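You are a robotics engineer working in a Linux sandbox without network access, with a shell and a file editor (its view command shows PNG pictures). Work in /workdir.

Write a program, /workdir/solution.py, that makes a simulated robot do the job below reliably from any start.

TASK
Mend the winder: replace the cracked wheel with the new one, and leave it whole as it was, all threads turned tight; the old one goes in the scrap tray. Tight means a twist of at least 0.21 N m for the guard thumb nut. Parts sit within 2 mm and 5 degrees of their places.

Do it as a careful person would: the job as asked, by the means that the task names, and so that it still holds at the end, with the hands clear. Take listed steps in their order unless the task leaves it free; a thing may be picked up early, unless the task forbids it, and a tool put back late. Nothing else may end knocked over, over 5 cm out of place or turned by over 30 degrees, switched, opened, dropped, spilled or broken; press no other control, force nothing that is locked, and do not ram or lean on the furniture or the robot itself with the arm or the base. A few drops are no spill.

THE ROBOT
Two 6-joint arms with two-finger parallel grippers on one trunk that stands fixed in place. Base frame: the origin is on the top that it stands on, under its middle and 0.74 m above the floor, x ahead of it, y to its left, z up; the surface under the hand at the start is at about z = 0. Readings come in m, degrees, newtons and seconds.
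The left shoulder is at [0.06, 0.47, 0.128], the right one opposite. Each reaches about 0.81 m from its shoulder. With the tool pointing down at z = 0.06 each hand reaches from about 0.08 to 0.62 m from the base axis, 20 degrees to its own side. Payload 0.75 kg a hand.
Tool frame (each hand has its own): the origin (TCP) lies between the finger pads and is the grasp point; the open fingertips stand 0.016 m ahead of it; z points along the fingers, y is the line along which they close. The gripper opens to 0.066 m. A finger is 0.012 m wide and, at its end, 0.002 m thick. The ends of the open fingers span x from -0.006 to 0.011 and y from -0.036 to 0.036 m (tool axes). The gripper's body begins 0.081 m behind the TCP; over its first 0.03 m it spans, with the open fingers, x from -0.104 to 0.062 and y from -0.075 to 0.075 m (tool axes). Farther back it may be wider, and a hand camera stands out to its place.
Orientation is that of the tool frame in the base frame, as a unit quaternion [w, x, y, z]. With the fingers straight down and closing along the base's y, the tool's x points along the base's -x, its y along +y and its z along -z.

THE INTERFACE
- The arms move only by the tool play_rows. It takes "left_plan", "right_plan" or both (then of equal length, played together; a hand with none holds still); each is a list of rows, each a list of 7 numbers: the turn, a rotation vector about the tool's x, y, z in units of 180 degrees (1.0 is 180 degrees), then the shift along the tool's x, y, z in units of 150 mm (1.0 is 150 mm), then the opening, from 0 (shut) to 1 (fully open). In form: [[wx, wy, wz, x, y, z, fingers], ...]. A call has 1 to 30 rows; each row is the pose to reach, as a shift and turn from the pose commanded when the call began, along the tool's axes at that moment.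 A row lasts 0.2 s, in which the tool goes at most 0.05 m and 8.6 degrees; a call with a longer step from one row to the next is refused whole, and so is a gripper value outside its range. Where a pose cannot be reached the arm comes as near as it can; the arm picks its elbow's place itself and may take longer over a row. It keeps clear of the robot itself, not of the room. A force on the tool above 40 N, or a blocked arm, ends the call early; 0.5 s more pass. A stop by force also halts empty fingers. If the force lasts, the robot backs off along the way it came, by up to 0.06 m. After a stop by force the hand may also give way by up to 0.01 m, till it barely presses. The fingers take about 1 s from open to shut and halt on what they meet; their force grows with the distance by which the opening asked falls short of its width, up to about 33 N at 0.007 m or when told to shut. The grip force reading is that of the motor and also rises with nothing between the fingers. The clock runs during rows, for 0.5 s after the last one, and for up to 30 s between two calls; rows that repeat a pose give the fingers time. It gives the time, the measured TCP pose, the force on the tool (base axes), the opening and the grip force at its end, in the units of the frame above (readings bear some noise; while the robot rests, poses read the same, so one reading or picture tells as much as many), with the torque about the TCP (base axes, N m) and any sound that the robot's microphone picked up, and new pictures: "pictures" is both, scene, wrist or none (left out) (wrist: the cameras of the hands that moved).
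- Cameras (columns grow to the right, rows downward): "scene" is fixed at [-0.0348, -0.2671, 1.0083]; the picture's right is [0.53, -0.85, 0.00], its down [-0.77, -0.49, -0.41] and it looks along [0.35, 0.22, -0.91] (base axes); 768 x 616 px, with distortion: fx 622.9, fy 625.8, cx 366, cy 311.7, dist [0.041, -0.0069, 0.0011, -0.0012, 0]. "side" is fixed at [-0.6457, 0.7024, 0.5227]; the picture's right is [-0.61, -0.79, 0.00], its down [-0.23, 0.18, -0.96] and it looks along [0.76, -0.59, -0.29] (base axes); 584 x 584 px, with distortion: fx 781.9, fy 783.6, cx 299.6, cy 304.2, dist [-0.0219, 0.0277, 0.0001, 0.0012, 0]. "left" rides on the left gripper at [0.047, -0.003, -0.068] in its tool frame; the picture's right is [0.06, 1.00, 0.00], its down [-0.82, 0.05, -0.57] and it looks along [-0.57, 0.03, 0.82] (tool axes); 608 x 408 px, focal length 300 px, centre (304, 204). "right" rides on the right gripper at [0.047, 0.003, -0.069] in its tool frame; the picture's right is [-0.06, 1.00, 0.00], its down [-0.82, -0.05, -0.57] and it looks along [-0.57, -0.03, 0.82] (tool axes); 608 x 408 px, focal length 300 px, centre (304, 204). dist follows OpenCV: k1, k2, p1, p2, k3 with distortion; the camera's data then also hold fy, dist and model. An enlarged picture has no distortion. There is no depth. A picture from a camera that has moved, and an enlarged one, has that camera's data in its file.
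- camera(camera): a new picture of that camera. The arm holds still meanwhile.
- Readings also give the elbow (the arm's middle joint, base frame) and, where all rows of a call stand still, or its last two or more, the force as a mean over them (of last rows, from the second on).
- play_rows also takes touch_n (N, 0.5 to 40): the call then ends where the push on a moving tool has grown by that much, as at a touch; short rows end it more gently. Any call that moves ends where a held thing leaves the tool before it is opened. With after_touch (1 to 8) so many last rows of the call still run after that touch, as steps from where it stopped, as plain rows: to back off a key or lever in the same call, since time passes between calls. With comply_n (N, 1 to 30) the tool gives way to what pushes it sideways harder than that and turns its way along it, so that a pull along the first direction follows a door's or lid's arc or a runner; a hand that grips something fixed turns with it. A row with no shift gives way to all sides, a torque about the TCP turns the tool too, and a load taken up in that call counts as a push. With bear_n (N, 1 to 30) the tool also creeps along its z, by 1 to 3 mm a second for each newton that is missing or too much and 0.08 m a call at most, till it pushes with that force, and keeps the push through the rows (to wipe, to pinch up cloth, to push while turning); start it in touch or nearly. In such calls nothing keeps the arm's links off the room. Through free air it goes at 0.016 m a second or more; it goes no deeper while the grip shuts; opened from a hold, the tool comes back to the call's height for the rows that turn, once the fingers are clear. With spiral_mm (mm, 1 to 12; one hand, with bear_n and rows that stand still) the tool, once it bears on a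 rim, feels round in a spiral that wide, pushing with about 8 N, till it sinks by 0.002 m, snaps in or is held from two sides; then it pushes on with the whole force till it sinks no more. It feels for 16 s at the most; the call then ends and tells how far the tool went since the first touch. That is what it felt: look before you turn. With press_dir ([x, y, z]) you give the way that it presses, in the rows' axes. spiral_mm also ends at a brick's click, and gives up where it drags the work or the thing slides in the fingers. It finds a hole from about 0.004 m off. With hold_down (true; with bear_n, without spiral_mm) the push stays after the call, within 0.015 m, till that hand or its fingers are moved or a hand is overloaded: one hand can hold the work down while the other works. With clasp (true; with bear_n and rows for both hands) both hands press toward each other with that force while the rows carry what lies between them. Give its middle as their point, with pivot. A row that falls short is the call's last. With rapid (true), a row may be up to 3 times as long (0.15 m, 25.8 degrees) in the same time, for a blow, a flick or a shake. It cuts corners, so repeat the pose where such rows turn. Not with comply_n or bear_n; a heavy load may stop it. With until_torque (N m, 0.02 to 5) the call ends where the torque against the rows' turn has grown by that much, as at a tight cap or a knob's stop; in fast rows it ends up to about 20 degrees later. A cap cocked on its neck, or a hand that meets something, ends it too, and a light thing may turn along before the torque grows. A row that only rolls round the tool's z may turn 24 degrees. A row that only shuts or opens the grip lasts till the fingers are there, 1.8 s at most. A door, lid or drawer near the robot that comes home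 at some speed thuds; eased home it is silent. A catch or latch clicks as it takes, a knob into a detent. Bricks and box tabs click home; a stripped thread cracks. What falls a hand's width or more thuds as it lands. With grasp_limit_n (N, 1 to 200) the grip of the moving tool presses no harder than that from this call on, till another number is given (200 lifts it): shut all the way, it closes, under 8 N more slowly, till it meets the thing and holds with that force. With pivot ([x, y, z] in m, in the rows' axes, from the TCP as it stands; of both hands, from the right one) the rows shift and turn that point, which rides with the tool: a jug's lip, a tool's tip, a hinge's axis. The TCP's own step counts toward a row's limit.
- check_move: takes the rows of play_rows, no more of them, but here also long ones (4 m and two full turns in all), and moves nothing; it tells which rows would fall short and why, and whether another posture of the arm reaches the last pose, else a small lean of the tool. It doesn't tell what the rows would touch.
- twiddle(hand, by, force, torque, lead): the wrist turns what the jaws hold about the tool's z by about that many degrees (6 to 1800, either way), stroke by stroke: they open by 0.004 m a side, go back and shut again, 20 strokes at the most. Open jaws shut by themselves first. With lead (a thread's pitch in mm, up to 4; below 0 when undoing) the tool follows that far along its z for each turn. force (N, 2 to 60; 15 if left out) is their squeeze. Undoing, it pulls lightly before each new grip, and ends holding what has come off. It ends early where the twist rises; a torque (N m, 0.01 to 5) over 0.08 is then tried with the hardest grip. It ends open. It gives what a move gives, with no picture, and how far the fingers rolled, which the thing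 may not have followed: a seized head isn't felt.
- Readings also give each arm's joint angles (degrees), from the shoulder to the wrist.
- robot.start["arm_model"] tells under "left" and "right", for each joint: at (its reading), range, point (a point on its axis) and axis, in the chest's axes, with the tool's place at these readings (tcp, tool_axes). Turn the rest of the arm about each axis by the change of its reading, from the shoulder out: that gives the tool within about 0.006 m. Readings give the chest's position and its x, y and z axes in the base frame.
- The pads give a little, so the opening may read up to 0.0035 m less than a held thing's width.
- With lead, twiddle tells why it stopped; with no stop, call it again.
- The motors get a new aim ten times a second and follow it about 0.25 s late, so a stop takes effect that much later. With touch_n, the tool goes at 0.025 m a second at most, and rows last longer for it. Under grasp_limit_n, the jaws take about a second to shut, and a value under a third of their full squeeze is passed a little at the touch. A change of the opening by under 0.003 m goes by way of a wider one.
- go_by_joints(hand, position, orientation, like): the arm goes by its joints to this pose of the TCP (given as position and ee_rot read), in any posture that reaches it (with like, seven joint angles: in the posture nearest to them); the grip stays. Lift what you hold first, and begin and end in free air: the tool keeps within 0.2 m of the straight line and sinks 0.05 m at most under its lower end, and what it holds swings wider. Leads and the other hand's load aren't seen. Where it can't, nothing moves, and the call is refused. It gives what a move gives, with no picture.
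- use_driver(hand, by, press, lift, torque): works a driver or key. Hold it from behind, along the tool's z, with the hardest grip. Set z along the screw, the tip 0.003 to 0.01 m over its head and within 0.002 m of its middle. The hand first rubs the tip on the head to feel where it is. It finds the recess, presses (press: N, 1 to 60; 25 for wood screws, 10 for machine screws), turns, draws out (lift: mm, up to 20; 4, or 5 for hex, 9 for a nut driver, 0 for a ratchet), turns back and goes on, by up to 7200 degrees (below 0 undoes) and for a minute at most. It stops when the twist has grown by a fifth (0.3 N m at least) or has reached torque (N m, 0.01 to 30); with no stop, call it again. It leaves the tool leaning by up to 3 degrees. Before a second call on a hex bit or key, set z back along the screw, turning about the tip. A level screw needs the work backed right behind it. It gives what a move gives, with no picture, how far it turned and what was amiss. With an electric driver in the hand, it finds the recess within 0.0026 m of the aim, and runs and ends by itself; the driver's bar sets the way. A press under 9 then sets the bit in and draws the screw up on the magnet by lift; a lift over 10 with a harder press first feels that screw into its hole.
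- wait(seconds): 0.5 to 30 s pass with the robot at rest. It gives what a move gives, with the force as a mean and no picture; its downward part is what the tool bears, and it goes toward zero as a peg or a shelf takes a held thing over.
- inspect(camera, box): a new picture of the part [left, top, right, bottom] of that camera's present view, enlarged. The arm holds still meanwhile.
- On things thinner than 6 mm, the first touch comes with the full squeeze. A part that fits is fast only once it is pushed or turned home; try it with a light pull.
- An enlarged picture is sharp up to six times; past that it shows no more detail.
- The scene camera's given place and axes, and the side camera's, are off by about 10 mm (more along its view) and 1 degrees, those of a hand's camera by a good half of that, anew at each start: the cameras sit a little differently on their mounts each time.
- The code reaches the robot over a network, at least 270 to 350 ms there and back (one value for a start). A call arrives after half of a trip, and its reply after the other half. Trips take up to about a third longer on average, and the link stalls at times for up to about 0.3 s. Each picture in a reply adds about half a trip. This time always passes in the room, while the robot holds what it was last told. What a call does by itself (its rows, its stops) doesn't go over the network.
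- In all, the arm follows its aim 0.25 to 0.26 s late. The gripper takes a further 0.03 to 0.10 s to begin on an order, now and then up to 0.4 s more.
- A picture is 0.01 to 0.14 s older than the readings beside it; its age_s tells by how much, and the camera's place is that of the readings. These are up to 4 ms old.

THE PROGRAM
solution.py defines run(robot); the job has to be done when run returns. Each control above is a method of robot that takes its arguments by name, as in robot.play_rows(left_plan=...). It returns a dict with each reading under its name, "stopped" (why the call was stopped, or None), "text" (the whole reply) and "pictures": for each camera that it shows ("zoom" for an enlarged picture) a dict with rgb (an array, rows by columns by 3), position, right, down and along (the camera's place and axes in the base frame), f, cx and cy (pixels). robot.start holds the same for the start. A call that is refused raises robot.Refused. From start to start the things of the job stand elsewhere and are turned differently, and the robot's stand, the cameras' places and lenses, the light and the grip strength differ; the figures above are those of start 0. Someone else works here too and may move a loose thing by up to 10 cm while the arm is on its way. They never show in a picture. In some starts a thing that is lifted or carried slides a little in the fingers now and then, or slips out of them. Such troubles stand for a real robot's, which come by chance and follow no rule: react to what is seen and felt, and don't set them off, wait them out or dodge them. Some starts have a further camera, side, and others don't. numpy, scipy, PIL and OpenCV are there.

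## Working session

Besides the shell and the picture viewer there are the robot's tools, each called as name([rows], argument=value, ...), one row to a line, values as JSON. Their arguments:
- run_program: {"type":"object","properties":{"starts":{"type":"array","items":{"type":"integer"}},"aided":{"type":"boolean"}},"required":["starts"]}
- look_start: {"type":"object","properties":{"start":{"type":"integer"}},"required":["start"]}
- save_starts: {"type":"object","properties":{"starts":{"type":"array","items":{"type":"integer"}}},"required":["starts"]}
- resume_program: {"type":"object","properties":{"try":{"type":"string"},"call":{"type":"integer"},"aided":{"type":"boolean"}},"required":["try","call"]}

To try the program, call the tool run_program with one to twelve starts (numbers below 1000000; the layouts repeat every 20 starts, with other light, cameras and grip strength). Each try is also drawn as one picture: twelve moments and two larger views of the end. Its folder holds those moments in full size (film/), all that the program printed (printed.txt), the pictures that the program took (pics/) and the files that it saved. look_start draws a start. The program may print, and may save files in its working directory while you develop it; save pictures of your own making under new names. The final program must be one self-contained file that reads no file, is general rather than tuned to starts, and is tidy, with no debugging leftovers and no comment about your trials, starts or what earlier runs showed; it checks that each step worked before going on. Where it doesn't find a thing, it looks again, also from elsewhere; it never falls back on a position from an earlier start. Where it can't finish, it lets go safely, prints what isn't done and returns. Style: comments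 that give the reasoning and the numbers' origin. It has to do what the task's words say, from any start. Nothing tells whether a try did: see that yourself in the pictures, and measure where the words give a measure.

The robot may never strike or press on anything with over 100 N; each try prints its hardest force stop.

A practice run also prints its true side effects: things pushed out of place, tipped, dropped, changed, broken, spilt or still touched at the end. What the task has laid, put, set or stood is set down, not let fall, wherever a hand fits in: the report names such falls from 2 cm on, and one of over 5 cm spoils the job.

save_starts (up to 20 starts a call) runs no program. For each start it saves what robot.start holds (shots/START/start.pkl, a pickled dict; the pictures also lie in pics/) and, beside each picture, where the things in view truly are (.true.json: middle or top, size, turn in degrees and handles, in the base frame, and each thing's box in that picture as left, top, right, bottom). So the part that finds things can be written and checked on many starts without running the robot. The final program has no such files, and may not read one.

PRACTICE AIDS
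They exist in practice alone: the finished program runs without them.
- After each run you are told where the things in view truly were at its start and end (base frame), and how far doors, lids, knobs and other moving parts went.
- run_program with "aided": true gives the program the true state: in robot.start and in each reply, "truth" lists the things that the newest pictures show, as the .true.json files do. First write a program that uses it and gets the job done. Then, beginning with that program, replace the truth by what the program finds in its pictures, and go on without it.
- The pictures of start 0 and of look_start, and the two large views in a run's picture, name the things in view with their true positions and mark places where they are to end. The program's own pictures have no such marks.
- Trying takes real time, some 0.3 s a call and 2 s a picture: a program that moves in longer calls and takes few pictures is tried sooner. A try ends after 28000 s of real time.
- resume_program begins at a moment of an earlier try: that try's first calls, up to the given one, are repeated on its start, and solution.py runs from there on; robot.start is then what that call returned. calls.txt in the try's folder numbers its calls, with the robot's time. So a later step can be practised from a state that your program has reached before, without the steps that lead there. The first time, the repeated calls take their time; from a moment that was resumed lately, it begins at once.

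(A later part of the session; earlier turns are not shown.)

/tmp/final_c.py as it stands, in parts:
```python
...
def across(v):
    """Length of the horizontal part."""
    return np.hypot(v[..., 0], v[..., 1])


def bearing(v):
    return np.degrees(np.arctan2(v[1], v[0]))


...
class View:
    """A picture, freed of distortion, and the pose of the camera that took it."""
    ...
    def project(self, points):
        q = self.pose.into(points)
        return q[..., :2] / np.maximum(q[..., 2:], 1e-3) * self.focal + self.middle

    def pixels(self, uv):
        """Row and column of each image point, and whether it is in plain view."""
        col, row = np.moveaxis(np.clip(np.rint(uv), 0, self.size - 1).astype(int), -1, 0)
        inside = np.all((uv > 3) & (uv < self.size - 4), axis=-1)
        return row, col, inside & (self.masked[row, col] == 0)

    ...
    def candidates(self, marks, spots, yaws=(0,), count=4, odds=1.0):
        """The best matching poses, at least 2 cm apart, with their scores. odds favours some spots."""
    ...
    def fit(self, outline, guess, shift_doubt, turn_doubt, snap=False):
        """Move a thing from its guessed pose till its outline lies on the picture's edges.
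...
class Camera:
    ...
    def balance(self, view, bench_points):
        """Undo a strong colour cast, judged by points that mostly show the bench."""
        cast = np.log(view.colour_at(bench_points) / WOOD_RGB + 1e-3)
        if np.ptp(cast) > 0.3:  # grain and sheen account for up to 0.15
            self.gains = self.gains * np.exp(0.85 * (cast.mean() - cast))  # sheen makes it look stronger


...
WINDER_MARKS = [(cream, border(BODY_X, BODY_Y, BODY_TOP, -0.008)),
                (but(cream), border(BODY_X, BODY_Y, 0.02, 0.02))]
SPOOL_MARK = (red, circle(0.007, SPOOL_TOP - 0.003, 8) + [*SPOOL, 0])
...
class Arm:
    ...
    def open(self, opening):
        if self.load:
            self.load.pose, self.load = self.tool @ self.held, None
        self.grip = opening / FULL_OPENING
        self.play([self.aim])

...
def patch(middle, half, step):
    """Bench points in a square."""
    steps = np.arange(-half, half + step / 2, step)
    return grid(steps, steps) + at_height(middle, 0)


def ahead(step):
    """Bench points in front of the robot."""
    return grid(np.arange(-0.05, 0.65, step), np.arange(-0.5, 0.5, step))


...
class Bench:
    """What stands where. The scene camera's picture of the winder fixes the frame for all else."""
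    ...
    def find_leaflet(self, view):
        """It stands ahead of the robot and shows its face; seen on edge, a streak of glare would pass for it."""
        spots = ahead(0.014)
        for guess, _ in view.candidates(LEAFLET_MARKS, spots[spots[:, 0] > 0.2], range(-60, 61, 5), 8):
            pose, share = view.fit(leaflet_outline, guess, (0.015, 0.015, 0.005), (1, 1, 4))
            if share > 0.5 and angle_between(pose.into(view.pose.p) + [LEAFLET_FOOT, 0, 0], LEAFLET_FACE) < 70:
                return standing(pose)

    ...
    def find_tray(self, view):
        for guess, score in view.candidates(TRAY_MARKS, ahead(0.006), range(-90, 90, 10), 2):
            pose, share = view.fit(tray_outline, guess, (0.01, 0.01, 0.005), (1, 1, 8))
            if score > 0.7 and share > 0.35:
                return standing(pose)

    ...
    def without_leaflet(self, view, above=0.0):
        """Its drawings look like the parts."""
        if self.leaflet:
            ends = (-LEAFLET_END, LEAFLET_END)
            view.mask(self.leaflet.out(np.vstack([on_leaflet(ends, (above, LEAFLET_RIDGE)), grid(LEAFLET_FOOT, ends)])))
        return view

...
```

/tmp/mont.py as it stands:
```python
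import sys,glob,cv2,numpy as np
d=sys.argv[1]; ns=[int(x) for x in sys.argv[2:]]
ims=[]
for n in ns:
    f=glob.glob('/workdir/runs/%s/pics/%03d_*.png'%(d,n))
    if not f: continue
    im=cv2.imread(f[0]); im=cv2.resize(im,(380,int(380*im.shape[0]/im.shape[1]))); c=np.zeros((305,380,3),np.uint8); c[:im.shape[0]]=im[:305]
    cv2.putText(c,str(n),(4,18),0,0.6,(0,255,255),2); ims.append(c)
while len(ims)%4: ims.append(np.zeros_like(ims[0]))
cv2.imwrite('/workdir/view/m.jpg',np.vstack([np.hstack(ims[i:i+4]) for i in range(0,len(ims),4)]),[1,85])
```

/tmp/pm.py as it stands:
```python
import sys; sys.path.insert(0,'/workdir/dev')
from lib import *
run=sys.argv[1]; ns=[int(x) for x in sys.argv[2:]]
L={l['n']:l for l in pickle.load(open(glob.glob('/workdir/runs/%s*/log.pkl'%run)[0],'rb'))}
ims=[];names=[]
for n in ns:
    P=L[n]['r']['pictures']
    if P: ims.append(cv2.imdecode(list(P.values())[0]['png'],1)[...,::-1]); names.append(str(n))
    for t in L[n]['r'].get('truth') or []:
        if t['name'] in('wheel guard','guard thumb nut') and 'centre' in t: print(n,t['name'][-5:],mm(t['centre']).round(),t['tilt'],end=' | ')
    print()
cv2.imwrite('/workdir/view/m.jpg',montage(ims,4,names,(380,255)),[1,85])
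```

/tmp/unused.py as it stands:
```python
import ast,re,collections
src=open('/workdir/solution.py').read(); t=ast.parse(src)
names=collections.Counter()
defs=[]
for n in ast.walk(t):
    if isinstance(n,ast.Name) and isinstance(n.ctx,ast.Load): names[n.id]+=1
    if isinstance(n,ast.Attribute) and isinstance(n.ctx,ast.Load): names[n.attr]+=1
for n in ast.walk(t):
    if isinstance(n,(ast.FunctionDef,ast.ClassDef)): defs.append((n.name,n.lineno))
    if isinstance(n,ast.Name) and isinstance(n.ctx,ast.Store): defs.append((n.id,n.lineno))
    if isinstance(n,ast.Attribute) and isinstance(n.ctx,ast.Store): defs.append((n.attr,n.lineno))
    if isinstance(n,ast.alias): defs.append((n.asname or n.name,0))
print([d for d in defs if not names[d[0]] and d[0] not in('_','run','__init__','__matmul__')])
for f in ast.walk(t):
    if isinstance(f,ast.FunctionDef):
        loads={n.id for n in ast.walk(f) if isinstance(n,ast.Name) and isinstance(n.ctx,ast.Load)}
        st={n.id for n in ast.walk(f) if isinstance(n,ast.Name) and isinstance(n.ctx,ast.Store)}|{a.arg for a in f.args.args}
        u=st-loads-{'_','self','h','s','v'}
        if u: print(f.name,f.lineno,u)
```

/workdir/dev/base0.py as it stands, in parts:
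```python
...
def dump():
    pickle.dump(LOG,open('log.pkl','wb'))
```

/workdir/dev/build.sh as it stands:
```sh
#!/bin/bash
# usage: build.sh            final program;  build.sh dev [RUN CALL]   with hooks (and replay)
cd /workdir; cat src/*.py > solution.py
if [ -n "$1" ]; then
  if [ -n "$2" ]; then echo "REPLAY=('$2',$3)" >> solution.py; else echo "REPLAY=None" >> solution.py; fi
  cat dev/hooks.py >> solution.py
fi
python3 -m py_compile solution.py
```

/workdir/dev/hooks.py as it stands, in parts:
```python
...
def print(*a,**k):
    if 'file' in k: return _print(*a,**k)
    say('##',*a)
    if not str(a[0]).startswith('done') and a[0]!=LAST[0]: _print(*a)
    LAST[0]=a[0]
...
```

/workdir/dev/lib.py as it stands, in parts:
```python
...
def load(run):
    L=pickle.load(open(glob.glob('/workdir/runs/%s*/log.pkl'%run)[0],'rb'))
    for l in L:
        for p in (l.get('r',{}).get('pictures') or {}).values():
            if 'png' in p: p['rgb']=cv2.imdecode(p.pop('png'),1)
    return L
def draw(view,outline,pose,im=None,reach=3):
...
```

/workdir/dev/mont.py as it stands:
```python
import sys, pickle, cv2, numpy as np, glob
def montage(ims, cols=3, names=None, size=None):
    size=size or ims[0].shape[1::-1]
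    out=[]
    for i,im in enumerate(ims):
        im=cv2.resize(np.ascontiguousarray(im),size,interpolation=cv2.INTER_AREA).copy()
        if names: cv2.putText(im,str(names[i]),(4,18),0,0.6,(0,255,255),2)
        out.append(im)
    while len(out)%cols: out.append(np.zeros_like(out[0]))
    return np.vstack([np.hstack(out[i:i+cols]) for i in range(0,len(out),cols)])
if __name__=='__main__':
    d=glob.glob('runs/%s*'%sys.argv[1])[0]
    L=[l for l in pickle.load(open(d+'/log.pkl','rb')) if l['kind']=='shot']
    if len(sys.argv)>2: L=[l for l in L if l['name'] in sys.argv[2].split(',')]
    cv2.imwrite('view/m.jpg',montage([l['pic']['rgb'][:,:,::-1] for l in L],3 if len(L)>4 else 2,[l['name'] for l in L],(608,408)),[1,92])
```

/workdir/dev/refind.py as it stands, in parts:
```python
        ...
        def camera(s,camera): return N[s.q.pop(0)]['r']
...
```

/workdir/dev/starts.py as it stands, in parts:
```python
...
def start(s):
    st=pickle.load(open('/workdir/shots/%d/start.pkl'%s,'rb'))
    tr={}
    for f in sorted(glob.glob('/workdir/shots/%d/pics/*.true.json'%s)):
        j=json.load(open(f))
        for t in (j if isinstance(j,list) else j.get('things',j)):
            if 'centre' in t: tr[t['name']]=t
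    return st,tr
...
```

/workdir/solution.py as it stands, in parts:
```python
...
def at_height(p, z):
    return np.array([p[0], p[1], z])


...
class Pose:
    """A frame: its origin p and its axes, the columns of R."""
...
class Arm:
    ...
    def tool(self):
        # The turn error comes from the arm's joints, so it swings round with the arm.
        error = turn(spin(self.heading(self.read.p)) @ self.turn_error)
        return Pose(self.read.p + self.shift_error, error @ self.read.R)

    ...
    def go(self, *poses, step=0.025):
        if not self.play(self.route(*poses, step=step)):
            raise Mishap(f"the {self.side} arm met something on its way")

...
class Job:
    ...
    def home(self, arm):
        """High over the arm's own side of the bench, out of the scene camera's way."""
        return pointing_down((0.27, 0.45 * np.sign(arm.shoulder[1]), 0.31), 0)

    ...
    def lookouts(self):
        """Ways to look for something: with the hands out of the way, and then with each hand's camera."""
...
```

View /workdir/view/check1035.jpg

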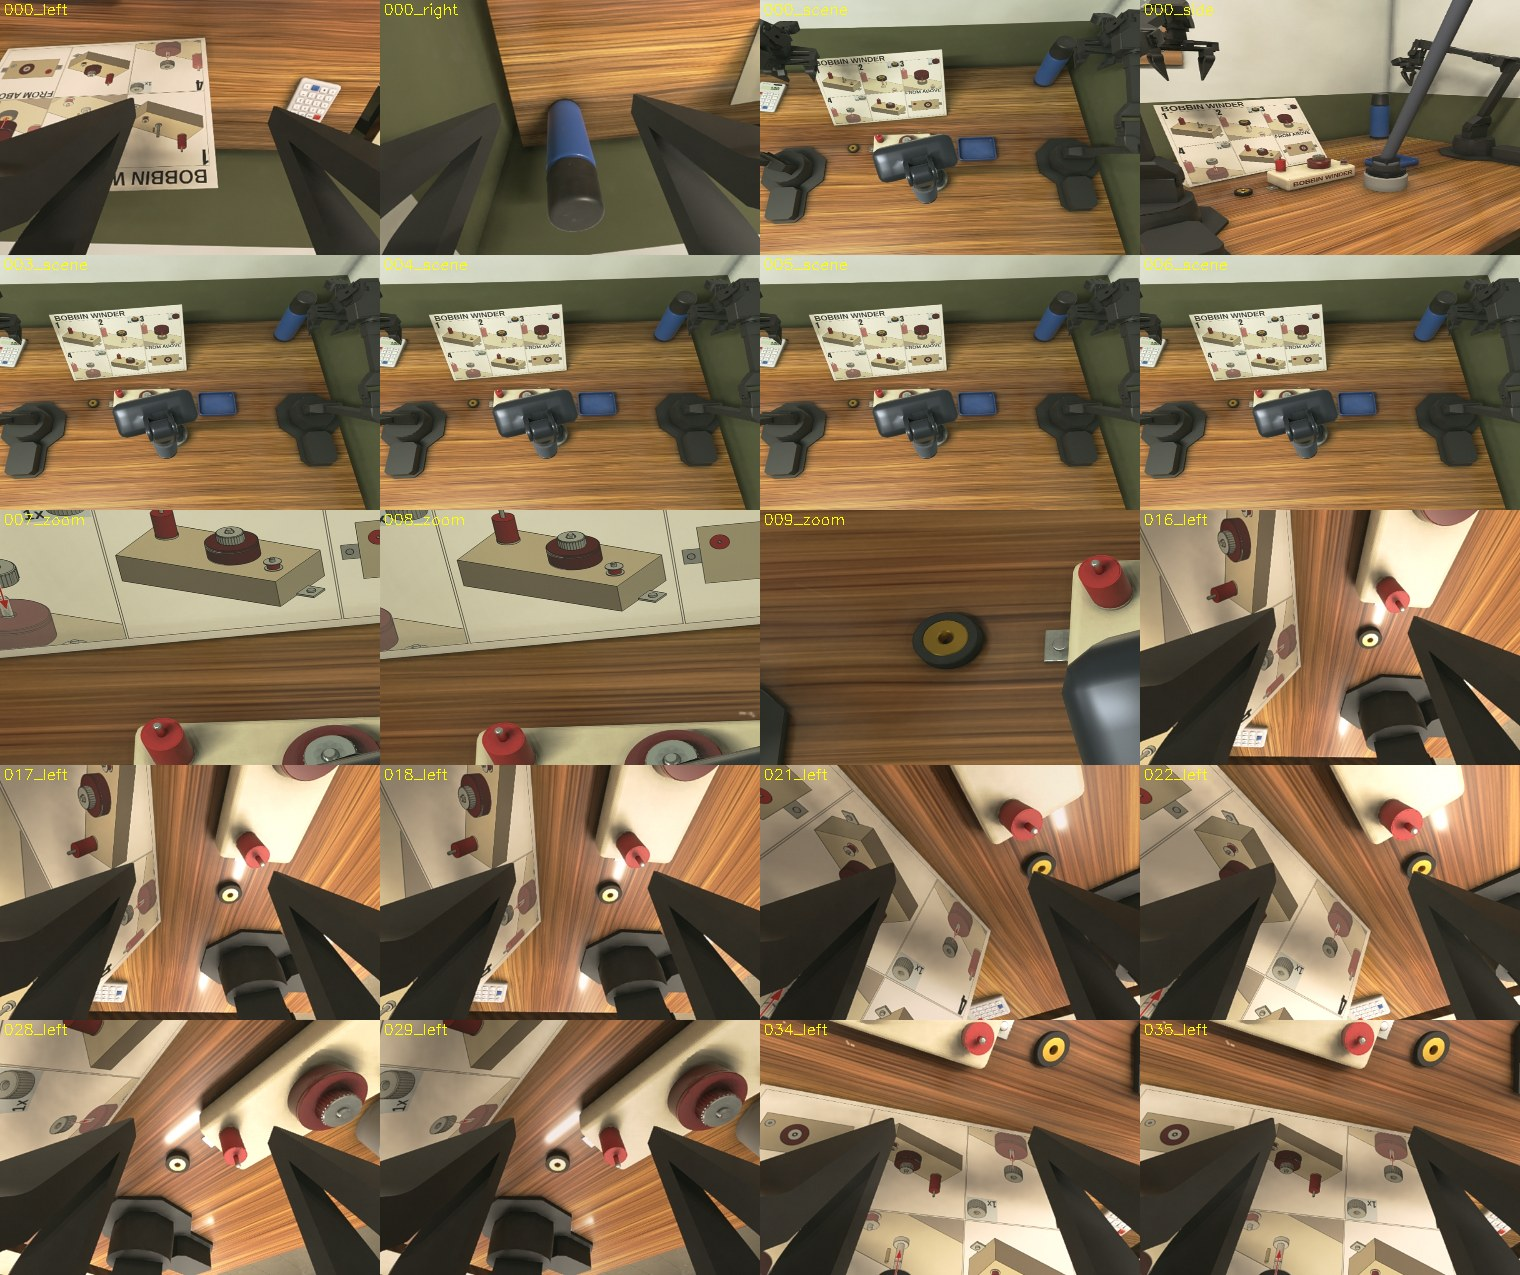

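```bash
cd /workdir && cat dev/lib.py; cat dev/starts.py; cat runs/039_start1035/pics/004_scene.json; ls shots | wc -l; ls shots | sort -n | tr '\n' ' '; nproc
```

```text
import glob, pickle, cv2, numpy as np
for _f in sorted(glob.glob('/workdir/src/*.py')): exec(compile(open(_f).read(),_f,'exec'))
np.set_printoptions(precision=4, suppress=True, linewidth=220)
from mont import montage
def mm(v): return np.round(np.asarray(v)*1000,1)
def load(run):
    L=pickle.load(open(glob.glob('/workdir/runs/%s*/log.pkl'%run)[0],'rb'))
    for l in L:
        for p in (l.get('r',{}).get('pictures') or {}).values():
            if 'png' in p: p['rgb']=cv2.imdecode(p.pop('png'),1)
    return L
def draw(view,outline,pose,im=None,reach=3):
    if im is None:
        im=view.rgb[:,:,::-1].astype(np.uint8).copy()
        cv2.drawContours(im,cv2.findContours(view.masked,cv2.RETR_LIST,cv2.CHAIN_APPROX_SIMPLE)[0],-1,(255,128,0),1)
    for p,t,n,a,b in outline(pose.into(view.pose.p)):
        if not len(p): continue
        e,nn,seen,found=view.edges(pose.out(p),t@pose.R.T,n@pose.R.T,a,b,reach)
        uv=view.project(pose.out(p))
        for u,ee,s,f in zip(uv,e,seen,found):
            if s: cv2.circle(im,(int(round(u[0])),int(round(u[1]))),1,(0,255,0) if f and np.linalg.norm(u-ee)<1.2 else (255,0,255),-1)
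    return im
def fits(run):
    d=sorted(glob.glob('/workdir/runs/%s*'%run))[0]
    L={l['n']:l for l in pickle.load(open(d+'/log.pkl','rb'))}
    for f in pickle.load(open(d+'/fits.pkl','rb')):
        f['pic']=list(L[f['n']]['r']['pictures'].values())[0]; f['run']=d.split('/')[-1]
        yield f
def view_of(f):
    v=View({**f['pic'],'rgb':cv2.imdecode(f['pic']['png'],1)}); v.pose=Pose(*f['cam']); v.masked=cv2.imdecode(f['mask'],0); return v
def parts(): return {p.name:p for p in (Nut(),Guard(),Wheel('cracked wheel',old_tyre),Wheel('new wheel',new_tyre))}
def outline_of(f): return Tumbled(parts()[f['kind'][8:]]).outline if f['kind'].startswith('tumbled') else parts()[f['kind']].outline if f['kind'] in parts() else fingers_outline(f['opening']) if f['kind']=='<lambda>' else globals()[f['kind']]
from lib import *
import json
def start(s):
    st=pickle.load(open('/workdir/shots/%d/start.pkl'%s,'rb'))
    tr={}
    for f in sorted(glob.glob('/workdir/shots/%d/pics/*.true.json'%s)):
        j=json.load(open(f))
        for t in (j if isinstance(j,list) else j.get('things',j)):
            if 'centre' in t: tr[t['name']]=t
    return st,tr
if __name__=='__main__':
    ims=[]
    for s in range(20):
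        st,tr=start(s)
        print(s,'L',st['left_position'],'R',st['right_position'],'cam',np.round(st['pictures']['scene']['position'],2),'side' in st['pictures'],'sp',tr['wheel guard']['centre'][:2],'wh',tr.get('new wheel',{}).get('centre',[0,0])[:2],'leaf',tr['leaflet']['centre'][:2],tr['leaflet']['yaw'])
        ims.append(st['pictures']['scene']['rgb'][:,:,::-1])
    cv2.imwrite('view/m.jpg',montage(ims,5,list(range(20)),(384,308)),[1,88])
def parked():
    for s in range(20):
        st,tr=start(s)
        if glob.glob('/workdir/runs/012_start%d'%(s+20)):
            yield s+20,load('012_start%d'%(s+20))[-1]['r']['pictures']['scene'],tr
        else: yield s,st['pictures']['scene'],tr
{"position": [-0.2403, -0.0142, 1.0424], "right": [-0.0302, -0.9995, 0.0], "down": [-0.9144, 0.0276, -0.4038], "along": [0.4036, -0.0122, -0.9149], "f": 633.7, "cx": 366.0, "cy": 311.7, "fy": 636.6, "dist": [0.041, -0.0069, 0.0011, -0.0012, 0], "model": "radial", "age_s": 0.035}60
0 1 2 3 4 5 6 7 8 9 10 11 12 13 14 15 16 17 18 19 33 40 41 42 43 44 45 46 47 48 49 50 51 52 53 54 55 56 57 58 60 61 62 63 64 65 66 67 68 69 70 71 72 73 74 75 76 77 78 79 2
```

View /workdir/runs/039_start1035/pics/004_scene.png

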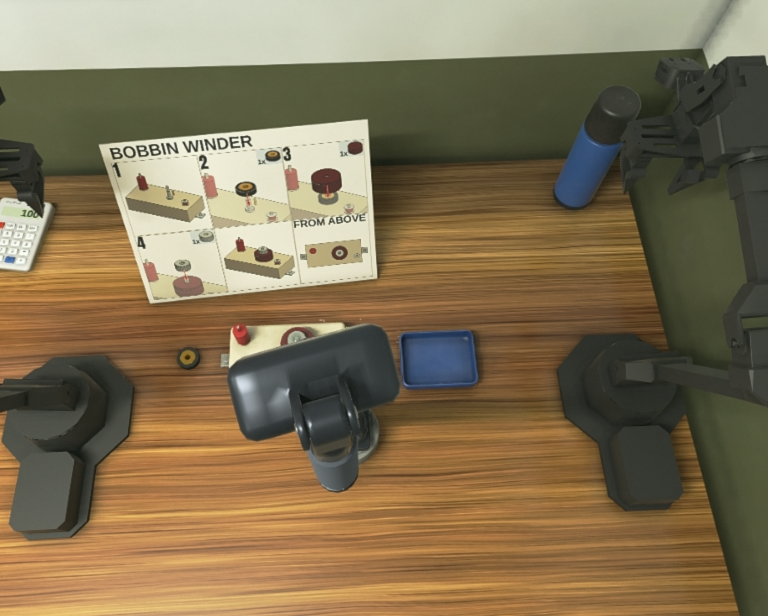

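```bash
cd /workdir && cat > dev/occl.py <<'EOF'
from lib import *
import json,sys
def pic(path):
    j=json.load(open(path+'.json')); j['rgb']=cv2.imread(path+'.png')[:,:,::-1].copy(); return j
class R:
    def __init__(s,p): s.start={'pictures':{'scene':p}}
if __name__=='__main__':
    p=pic('runs/039_start1035/pics/004_scene'); b=Bench(R(p),[]); v=View(p)
    b.camera.balance(v,patch((0.25,0),0.25,0.01)); print(b.camera.gains); v=View(p,b.camera.gains)
    b.leaflet=b.find_leaflet(v); b.without_leaflet(v); print('leaflet',b.leaflet.p,bearing(b.leaflet.R[:,0]))
    ims=[]
    for guess,score in v.candidates([SPOOL_MARK]+WINDER_MARKS,ahead(0.005),range(-180,180,5)):
        pose,share=v.fit(winder_outline,guess,(0.005,0.005,0.001),(0.3,0.3,4))
        print(guess.p,round(bearing(guess.R[:,0])),'score %.2f share %.2f'%(score,share),pose.p,round(bearing(pose.R[:,0]),1))
        ims.append(cv2.resize(draw(v,winder_outline,pose)[200:460,130:460],None,fx=2,fy=2))
    print('tray',b.find_tray(v).p)
    cv2.imwrite('view/m.jpg',np.hstack(ims[:2]))
EOF
PYTHONPATH=dev python3 dev/occl.py
```

```text
Traceback (most recent call last):
  File "/workdir/dev/occl.py", line 1, in <module>
    from lib import *
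  File "/workdir/dev/lib.py", line 1, in <module>
    import glob, pickle, cv2, numpy as np
ModuleNotFoundError: No module named 'cv2'
```

save_starts(starts=[2000,2001,2002,2003,2004,2005,2006,2007,2008,2009,2010,2011,2012,2013,2014,2015,2016,2017,2018,2019])

```text
shots/2000: start.pkl, pics/000_scene.true.json, pics/000_right.true.json, pics/000_left.true.json, pics/000_side.true.json
shots/2001: start.pkl, pics/000_scene.true.json, pics/000_right.true.json, pics/000_left.true.json, pics/000_side.true.json
shots/2002: start.pkl, pics/000_scene.true.json, pics/000_right.true.json, pics/000_left.true.json, pics/000_side.true.json
shots/2003: start.pkl, pics/000_scene.true.json, pics/000_right.true.json, pics/000_left.true.json, pics/000_side.true.json
shots/2004: start.pkl, pics/000_scene.true.json, pics/000_right.true.json, pics/000_left.true.json, pics/000_side.true.json
shots/2005: start.pkl, pics/000_scene.true.json, pics/000_right.true.json, pics/000_left.true.json, pics/000_side.true.json
shots/2006: start.pkl, pics/000_scene.true.json, pics/000_right.true.json, pics/000_left.true.json, pics/000_side.true.json
shots/2007: start.pkl, pics/000_scene.true.json, pics/000_right.true.json, pics/000_left.true.json, pics/000_side.true.json
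shots/2008: start.pkl, pics/000_scene.true.json, pics/000_right.true.json, pics/000_left.true.json, pics/000_side.true.json
shots/2009: start.pkl, pics/000_scene.true.json, pics/000_right.true.json, pics/000_left.true.json, pics/000_side.true.json
shots/2010: start.pkl, pics/000_scene.true.json, pics/000_right.true.json, pics/000_left.true.json, pics/000_side.true.json
shots/2011: start.pkl, pics/000_scene.true.json, pics/000_right.true.json, pics/000_left.true.json, pics/000_side.true.json
shots/2012: start.pkl, pics/000_scene.true.json, pics/000_right.true.json, pics/000_left.true.json, pics/000_side.true.json
shots/2013: start.pkl, pics/000_scene.true.json, pics/000_right.true.json, pics/000_left.true.json, pics/000_side.true.json
shots/2014: start.pkl, pics/000_scene.true.json, pics/000_right.true.json, pics/000_left.true.json, pics/000_side.true.json
shots/2015: start.pkl, pics/000_scene.true.json, pics/000_right.true.json, pics/000_left.true.json, pics/000_side.true.json
shots/2016: start.pkl, pics/000_scene.true.json, pics/000_right.true.json, pics/000_left.true.json, pics/000_side.true.json
shots/2017: start.pkl, pics/000_scene.true.json, pics/000_right.true.json, pics/000_left.true.json, pics/000_side.true.json
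shots/2018: start.pkl, pics/000_scene.true.json, pics/000_right.true.json, pics/000_left.true.json, pics/000_side.true.json
shots/2019: start.pkl, pics/000_scene.true.json, pics/000_right.true.json, pics/000_left.true.json, pics/000_side.true.json
```

View /workdir/view/m.jpg

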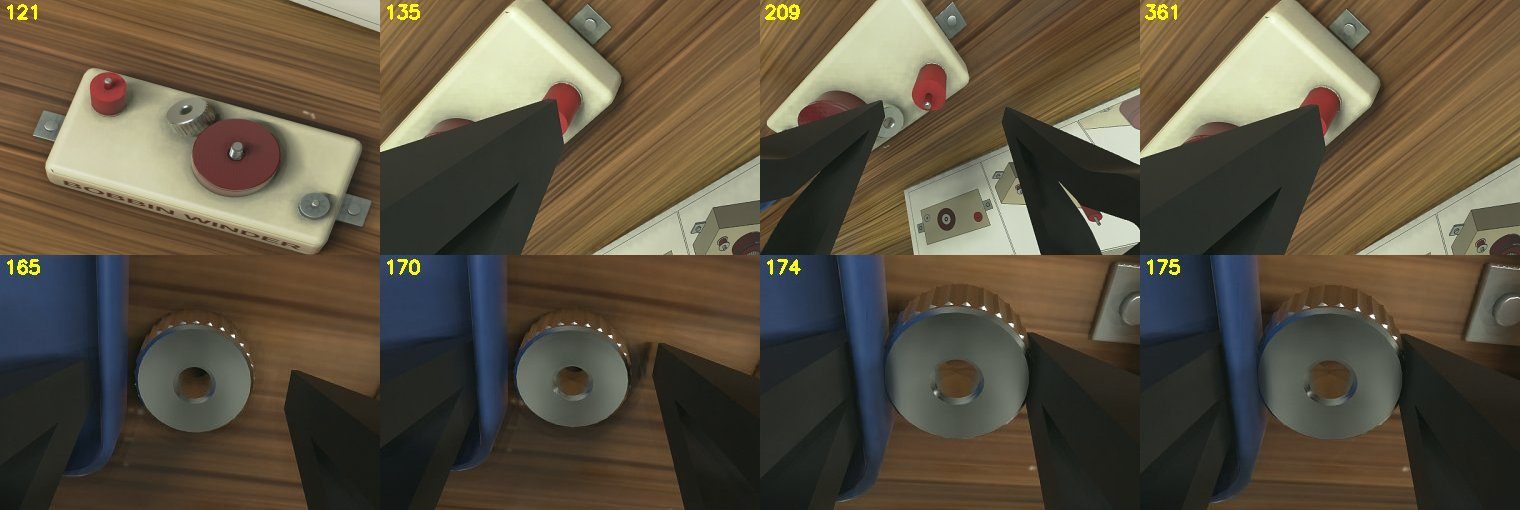

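```bash
cd /workdir && python3 dev/occl.py; cat > dev/cams.py <<'EOF'
from starts import *
import os,sys
ss=sorted(int(d) for d in os.listdir('shots'))
for s in ss:
    st,tr=start(s); p=st['pictures']['scene']
    print(s,s%20,np.round(p['position'],2),round(p['f']),'side' in st['pictures'],end=' | ' if ss.index(s)%3<2 else '\n')
EOF
python3 dev/cams.py
```

```text
1.0
leaflet [0.3715 0.1653 0.    ] 4.823713240865242
[0.24  0.165 0.   ] 95 score 0.60 share 0.53 [0.248  0.165  0.0001] 94.2
[0.24  0.205 0.   ] 120 score 0.52 share 0.36 [0.2452 0.2066 0.0001] 119.0
[0.25  0.185 0.   ] 105 score 0.50 share 0.49 [ 0.2497  0.1826 -0.    ] 104.4
[0.24  0.135 0.   ] 75 score 0.44 share 0.53 [ 0.2395  0.1349 -0.    ] 75.5
tray [ 0.1187 -0.1464  0.    ]
0 0 [-0.03 -0.27  1.01] 623 True | 1 1 [0.06 0.25 1.32] 846 True | 2 2 [-0.04 -0.14  1.05] 630 True
3 3 [0.08 0.08 0.96] 738 True | 4 4 [-0.22 -0.34  1.27] 846 True | 5 5 [-0.12 -0.08  0.91] 846 True
6 6 [0.01 0.19 0.93] 846 True | 7 7 [-0.16 -0.03  1.07] 629 True | 8 8 [-0.17 -0.11  0.92] 700 True
9 9 [-0.08 -0.02  1.05] 612 True | 10 10 [0.28 0.09 0.95] 714 True | 11 11 [-0.07 -0.04  0.98] 715 True
12 12 [ 0.01 -0.16  0.91] 687 True | 13 13 [-0.14  0.05  0.96] 732 True | 14 14 [-0.16 -0.48  1.28] 846 True
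15 15 [-0.31 -0.26  1.41] 846 True | 16 16 [-0.16  0.08  1.1 ] 538 True | 17 17 [ 0.06 -0.03  1.  ] 795 True
18 18 [ 0.04 -0.01  1.12] 617 True | 19 19 [-0.05  0.22  0.97] 732 True | 33 13 [ 0.04 -0.02  1.  ] 551 True
40 0 [0.05 0.1  0.95] 777 True | 41 1 [-0.06 -0.15  0.96] 846 True | 42 2 [-0.1  -0.11  1.04] 623 True
43 3 [-0.05 -0.1   0.92] 772 True | 44 4 [-0.24 -0.2   1.3 ] 846 True | 45 5 [0.22 0.07 0.97] 775 True
46 6 [-0.08 -0.05  0.94] 846 True | 47 7 [-0.17  0.23  1.07] 835 True | 48 8 [-0.11 -0.    0.95] 846 True
49 9 [0.18 0.14 1.  ] 846 True | 50 10 [-0.04  0.09  0.93] 846 True | 51 11 [-0.17 -0.02  1.31] 846 True
52 12 [0.34 0.01 1.31] 846 True | 53 13 [0.09 0.16 1.  ] 678 True | 54 14 [-0.12  0.03  1.1 ] 707 True
55 15 [-0.17  0.02  1.06] 586 True | 56 16 [-0.17 -0.06  1.1 ] 618 True | 57 17 [-0.12 -0.13  0.97] 804 True
58 18 [0.08 0.09 1.19] 555 True | 60 0 [0.03 0.24 0.92] 747 True | 61 1 [0.3  0.05 1.01] 565 True
62 2 [-0.08  0.07  1.04] 586 True | 63 3 [ 0.09 -0.09  0.96] 624 True | 64 4 [-0.18 -0.09  0.96] 793 True
65 5 [-0.04  0.13  0.92] 769 True | 66 6 [ 0.17 -0.13  0.97] 836 True | 67 7 [-0.13  0.18  1.04] 846 True
68 8 [-0.15 -0.04  0.93] 741 True | 69 9 [-0.27  0.11  1.29] 846 True | 70 10 [-0.01  0.2   0.91] 846 True
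71 11 [-0.09  0.04  0.97] 774 True | 72 12 [0.31 0.01 0.96] 780 True | 73 13 [-0.08 -0.07  0.97] 565 True
74 14 [ 0.11 -0.03  1.02] 760 True | 75 15 [-0.32 -0.28  1.37] 846 True | 76 16 [-0.31  0.28  1.41] 846 True
77 17 [0.16 0.14 0.98] 690 True | 78 18 [-0.29 -0.38  1.37] 846 True | 79 19 [-0.13 -0.14  0.98] 846 True
2000 0 [ 0.04 -0.08  0.94] 640 True | 2001 1 [0.19 0.09 1.36] 846 True | 2002 2 [-0.13 -0.28  1.01] 616 True
2003 3 [ 0.02 -0.03  0.95] 753 True | 2004 4 [ 0.03 -0.03  1.01] 659 True | 2005 5 [ 0.13 -0.03  0.97] 652 True
2006 6 [-0.01  0.1   0.95] 846 True | 2007 7 [-0.15  0.12  1.05] 670 True | 2008 8 [0.03 0.03 0.97] 686 True
2009 9 [-0.11 -0.03  1.04] 608 True | 2010 10 [-0.07 -0.04  0.94] 844 True | 2011 11 [ 0.04 -0.03  1.01] 730 True
2012 12 [0.11 0.   0.95] 816 True | 2013 13 [-0.09 -0.07  0.97] 623 True | 2014 14 [-0.08  0.19  1.1 ] 608 True
2015 15 [ 0.03 -0.1   1.12] 538 True | 2016 16 [-0.18  0.01  1.1 ] 550 True | 2017 17 [-0.1  -0.24  0.94] 718 True
2018 18 [ 0.13 -0.22  1.11] 817 True | 2019 19 [-0.06  0.03  1.01] 751 True | 
```

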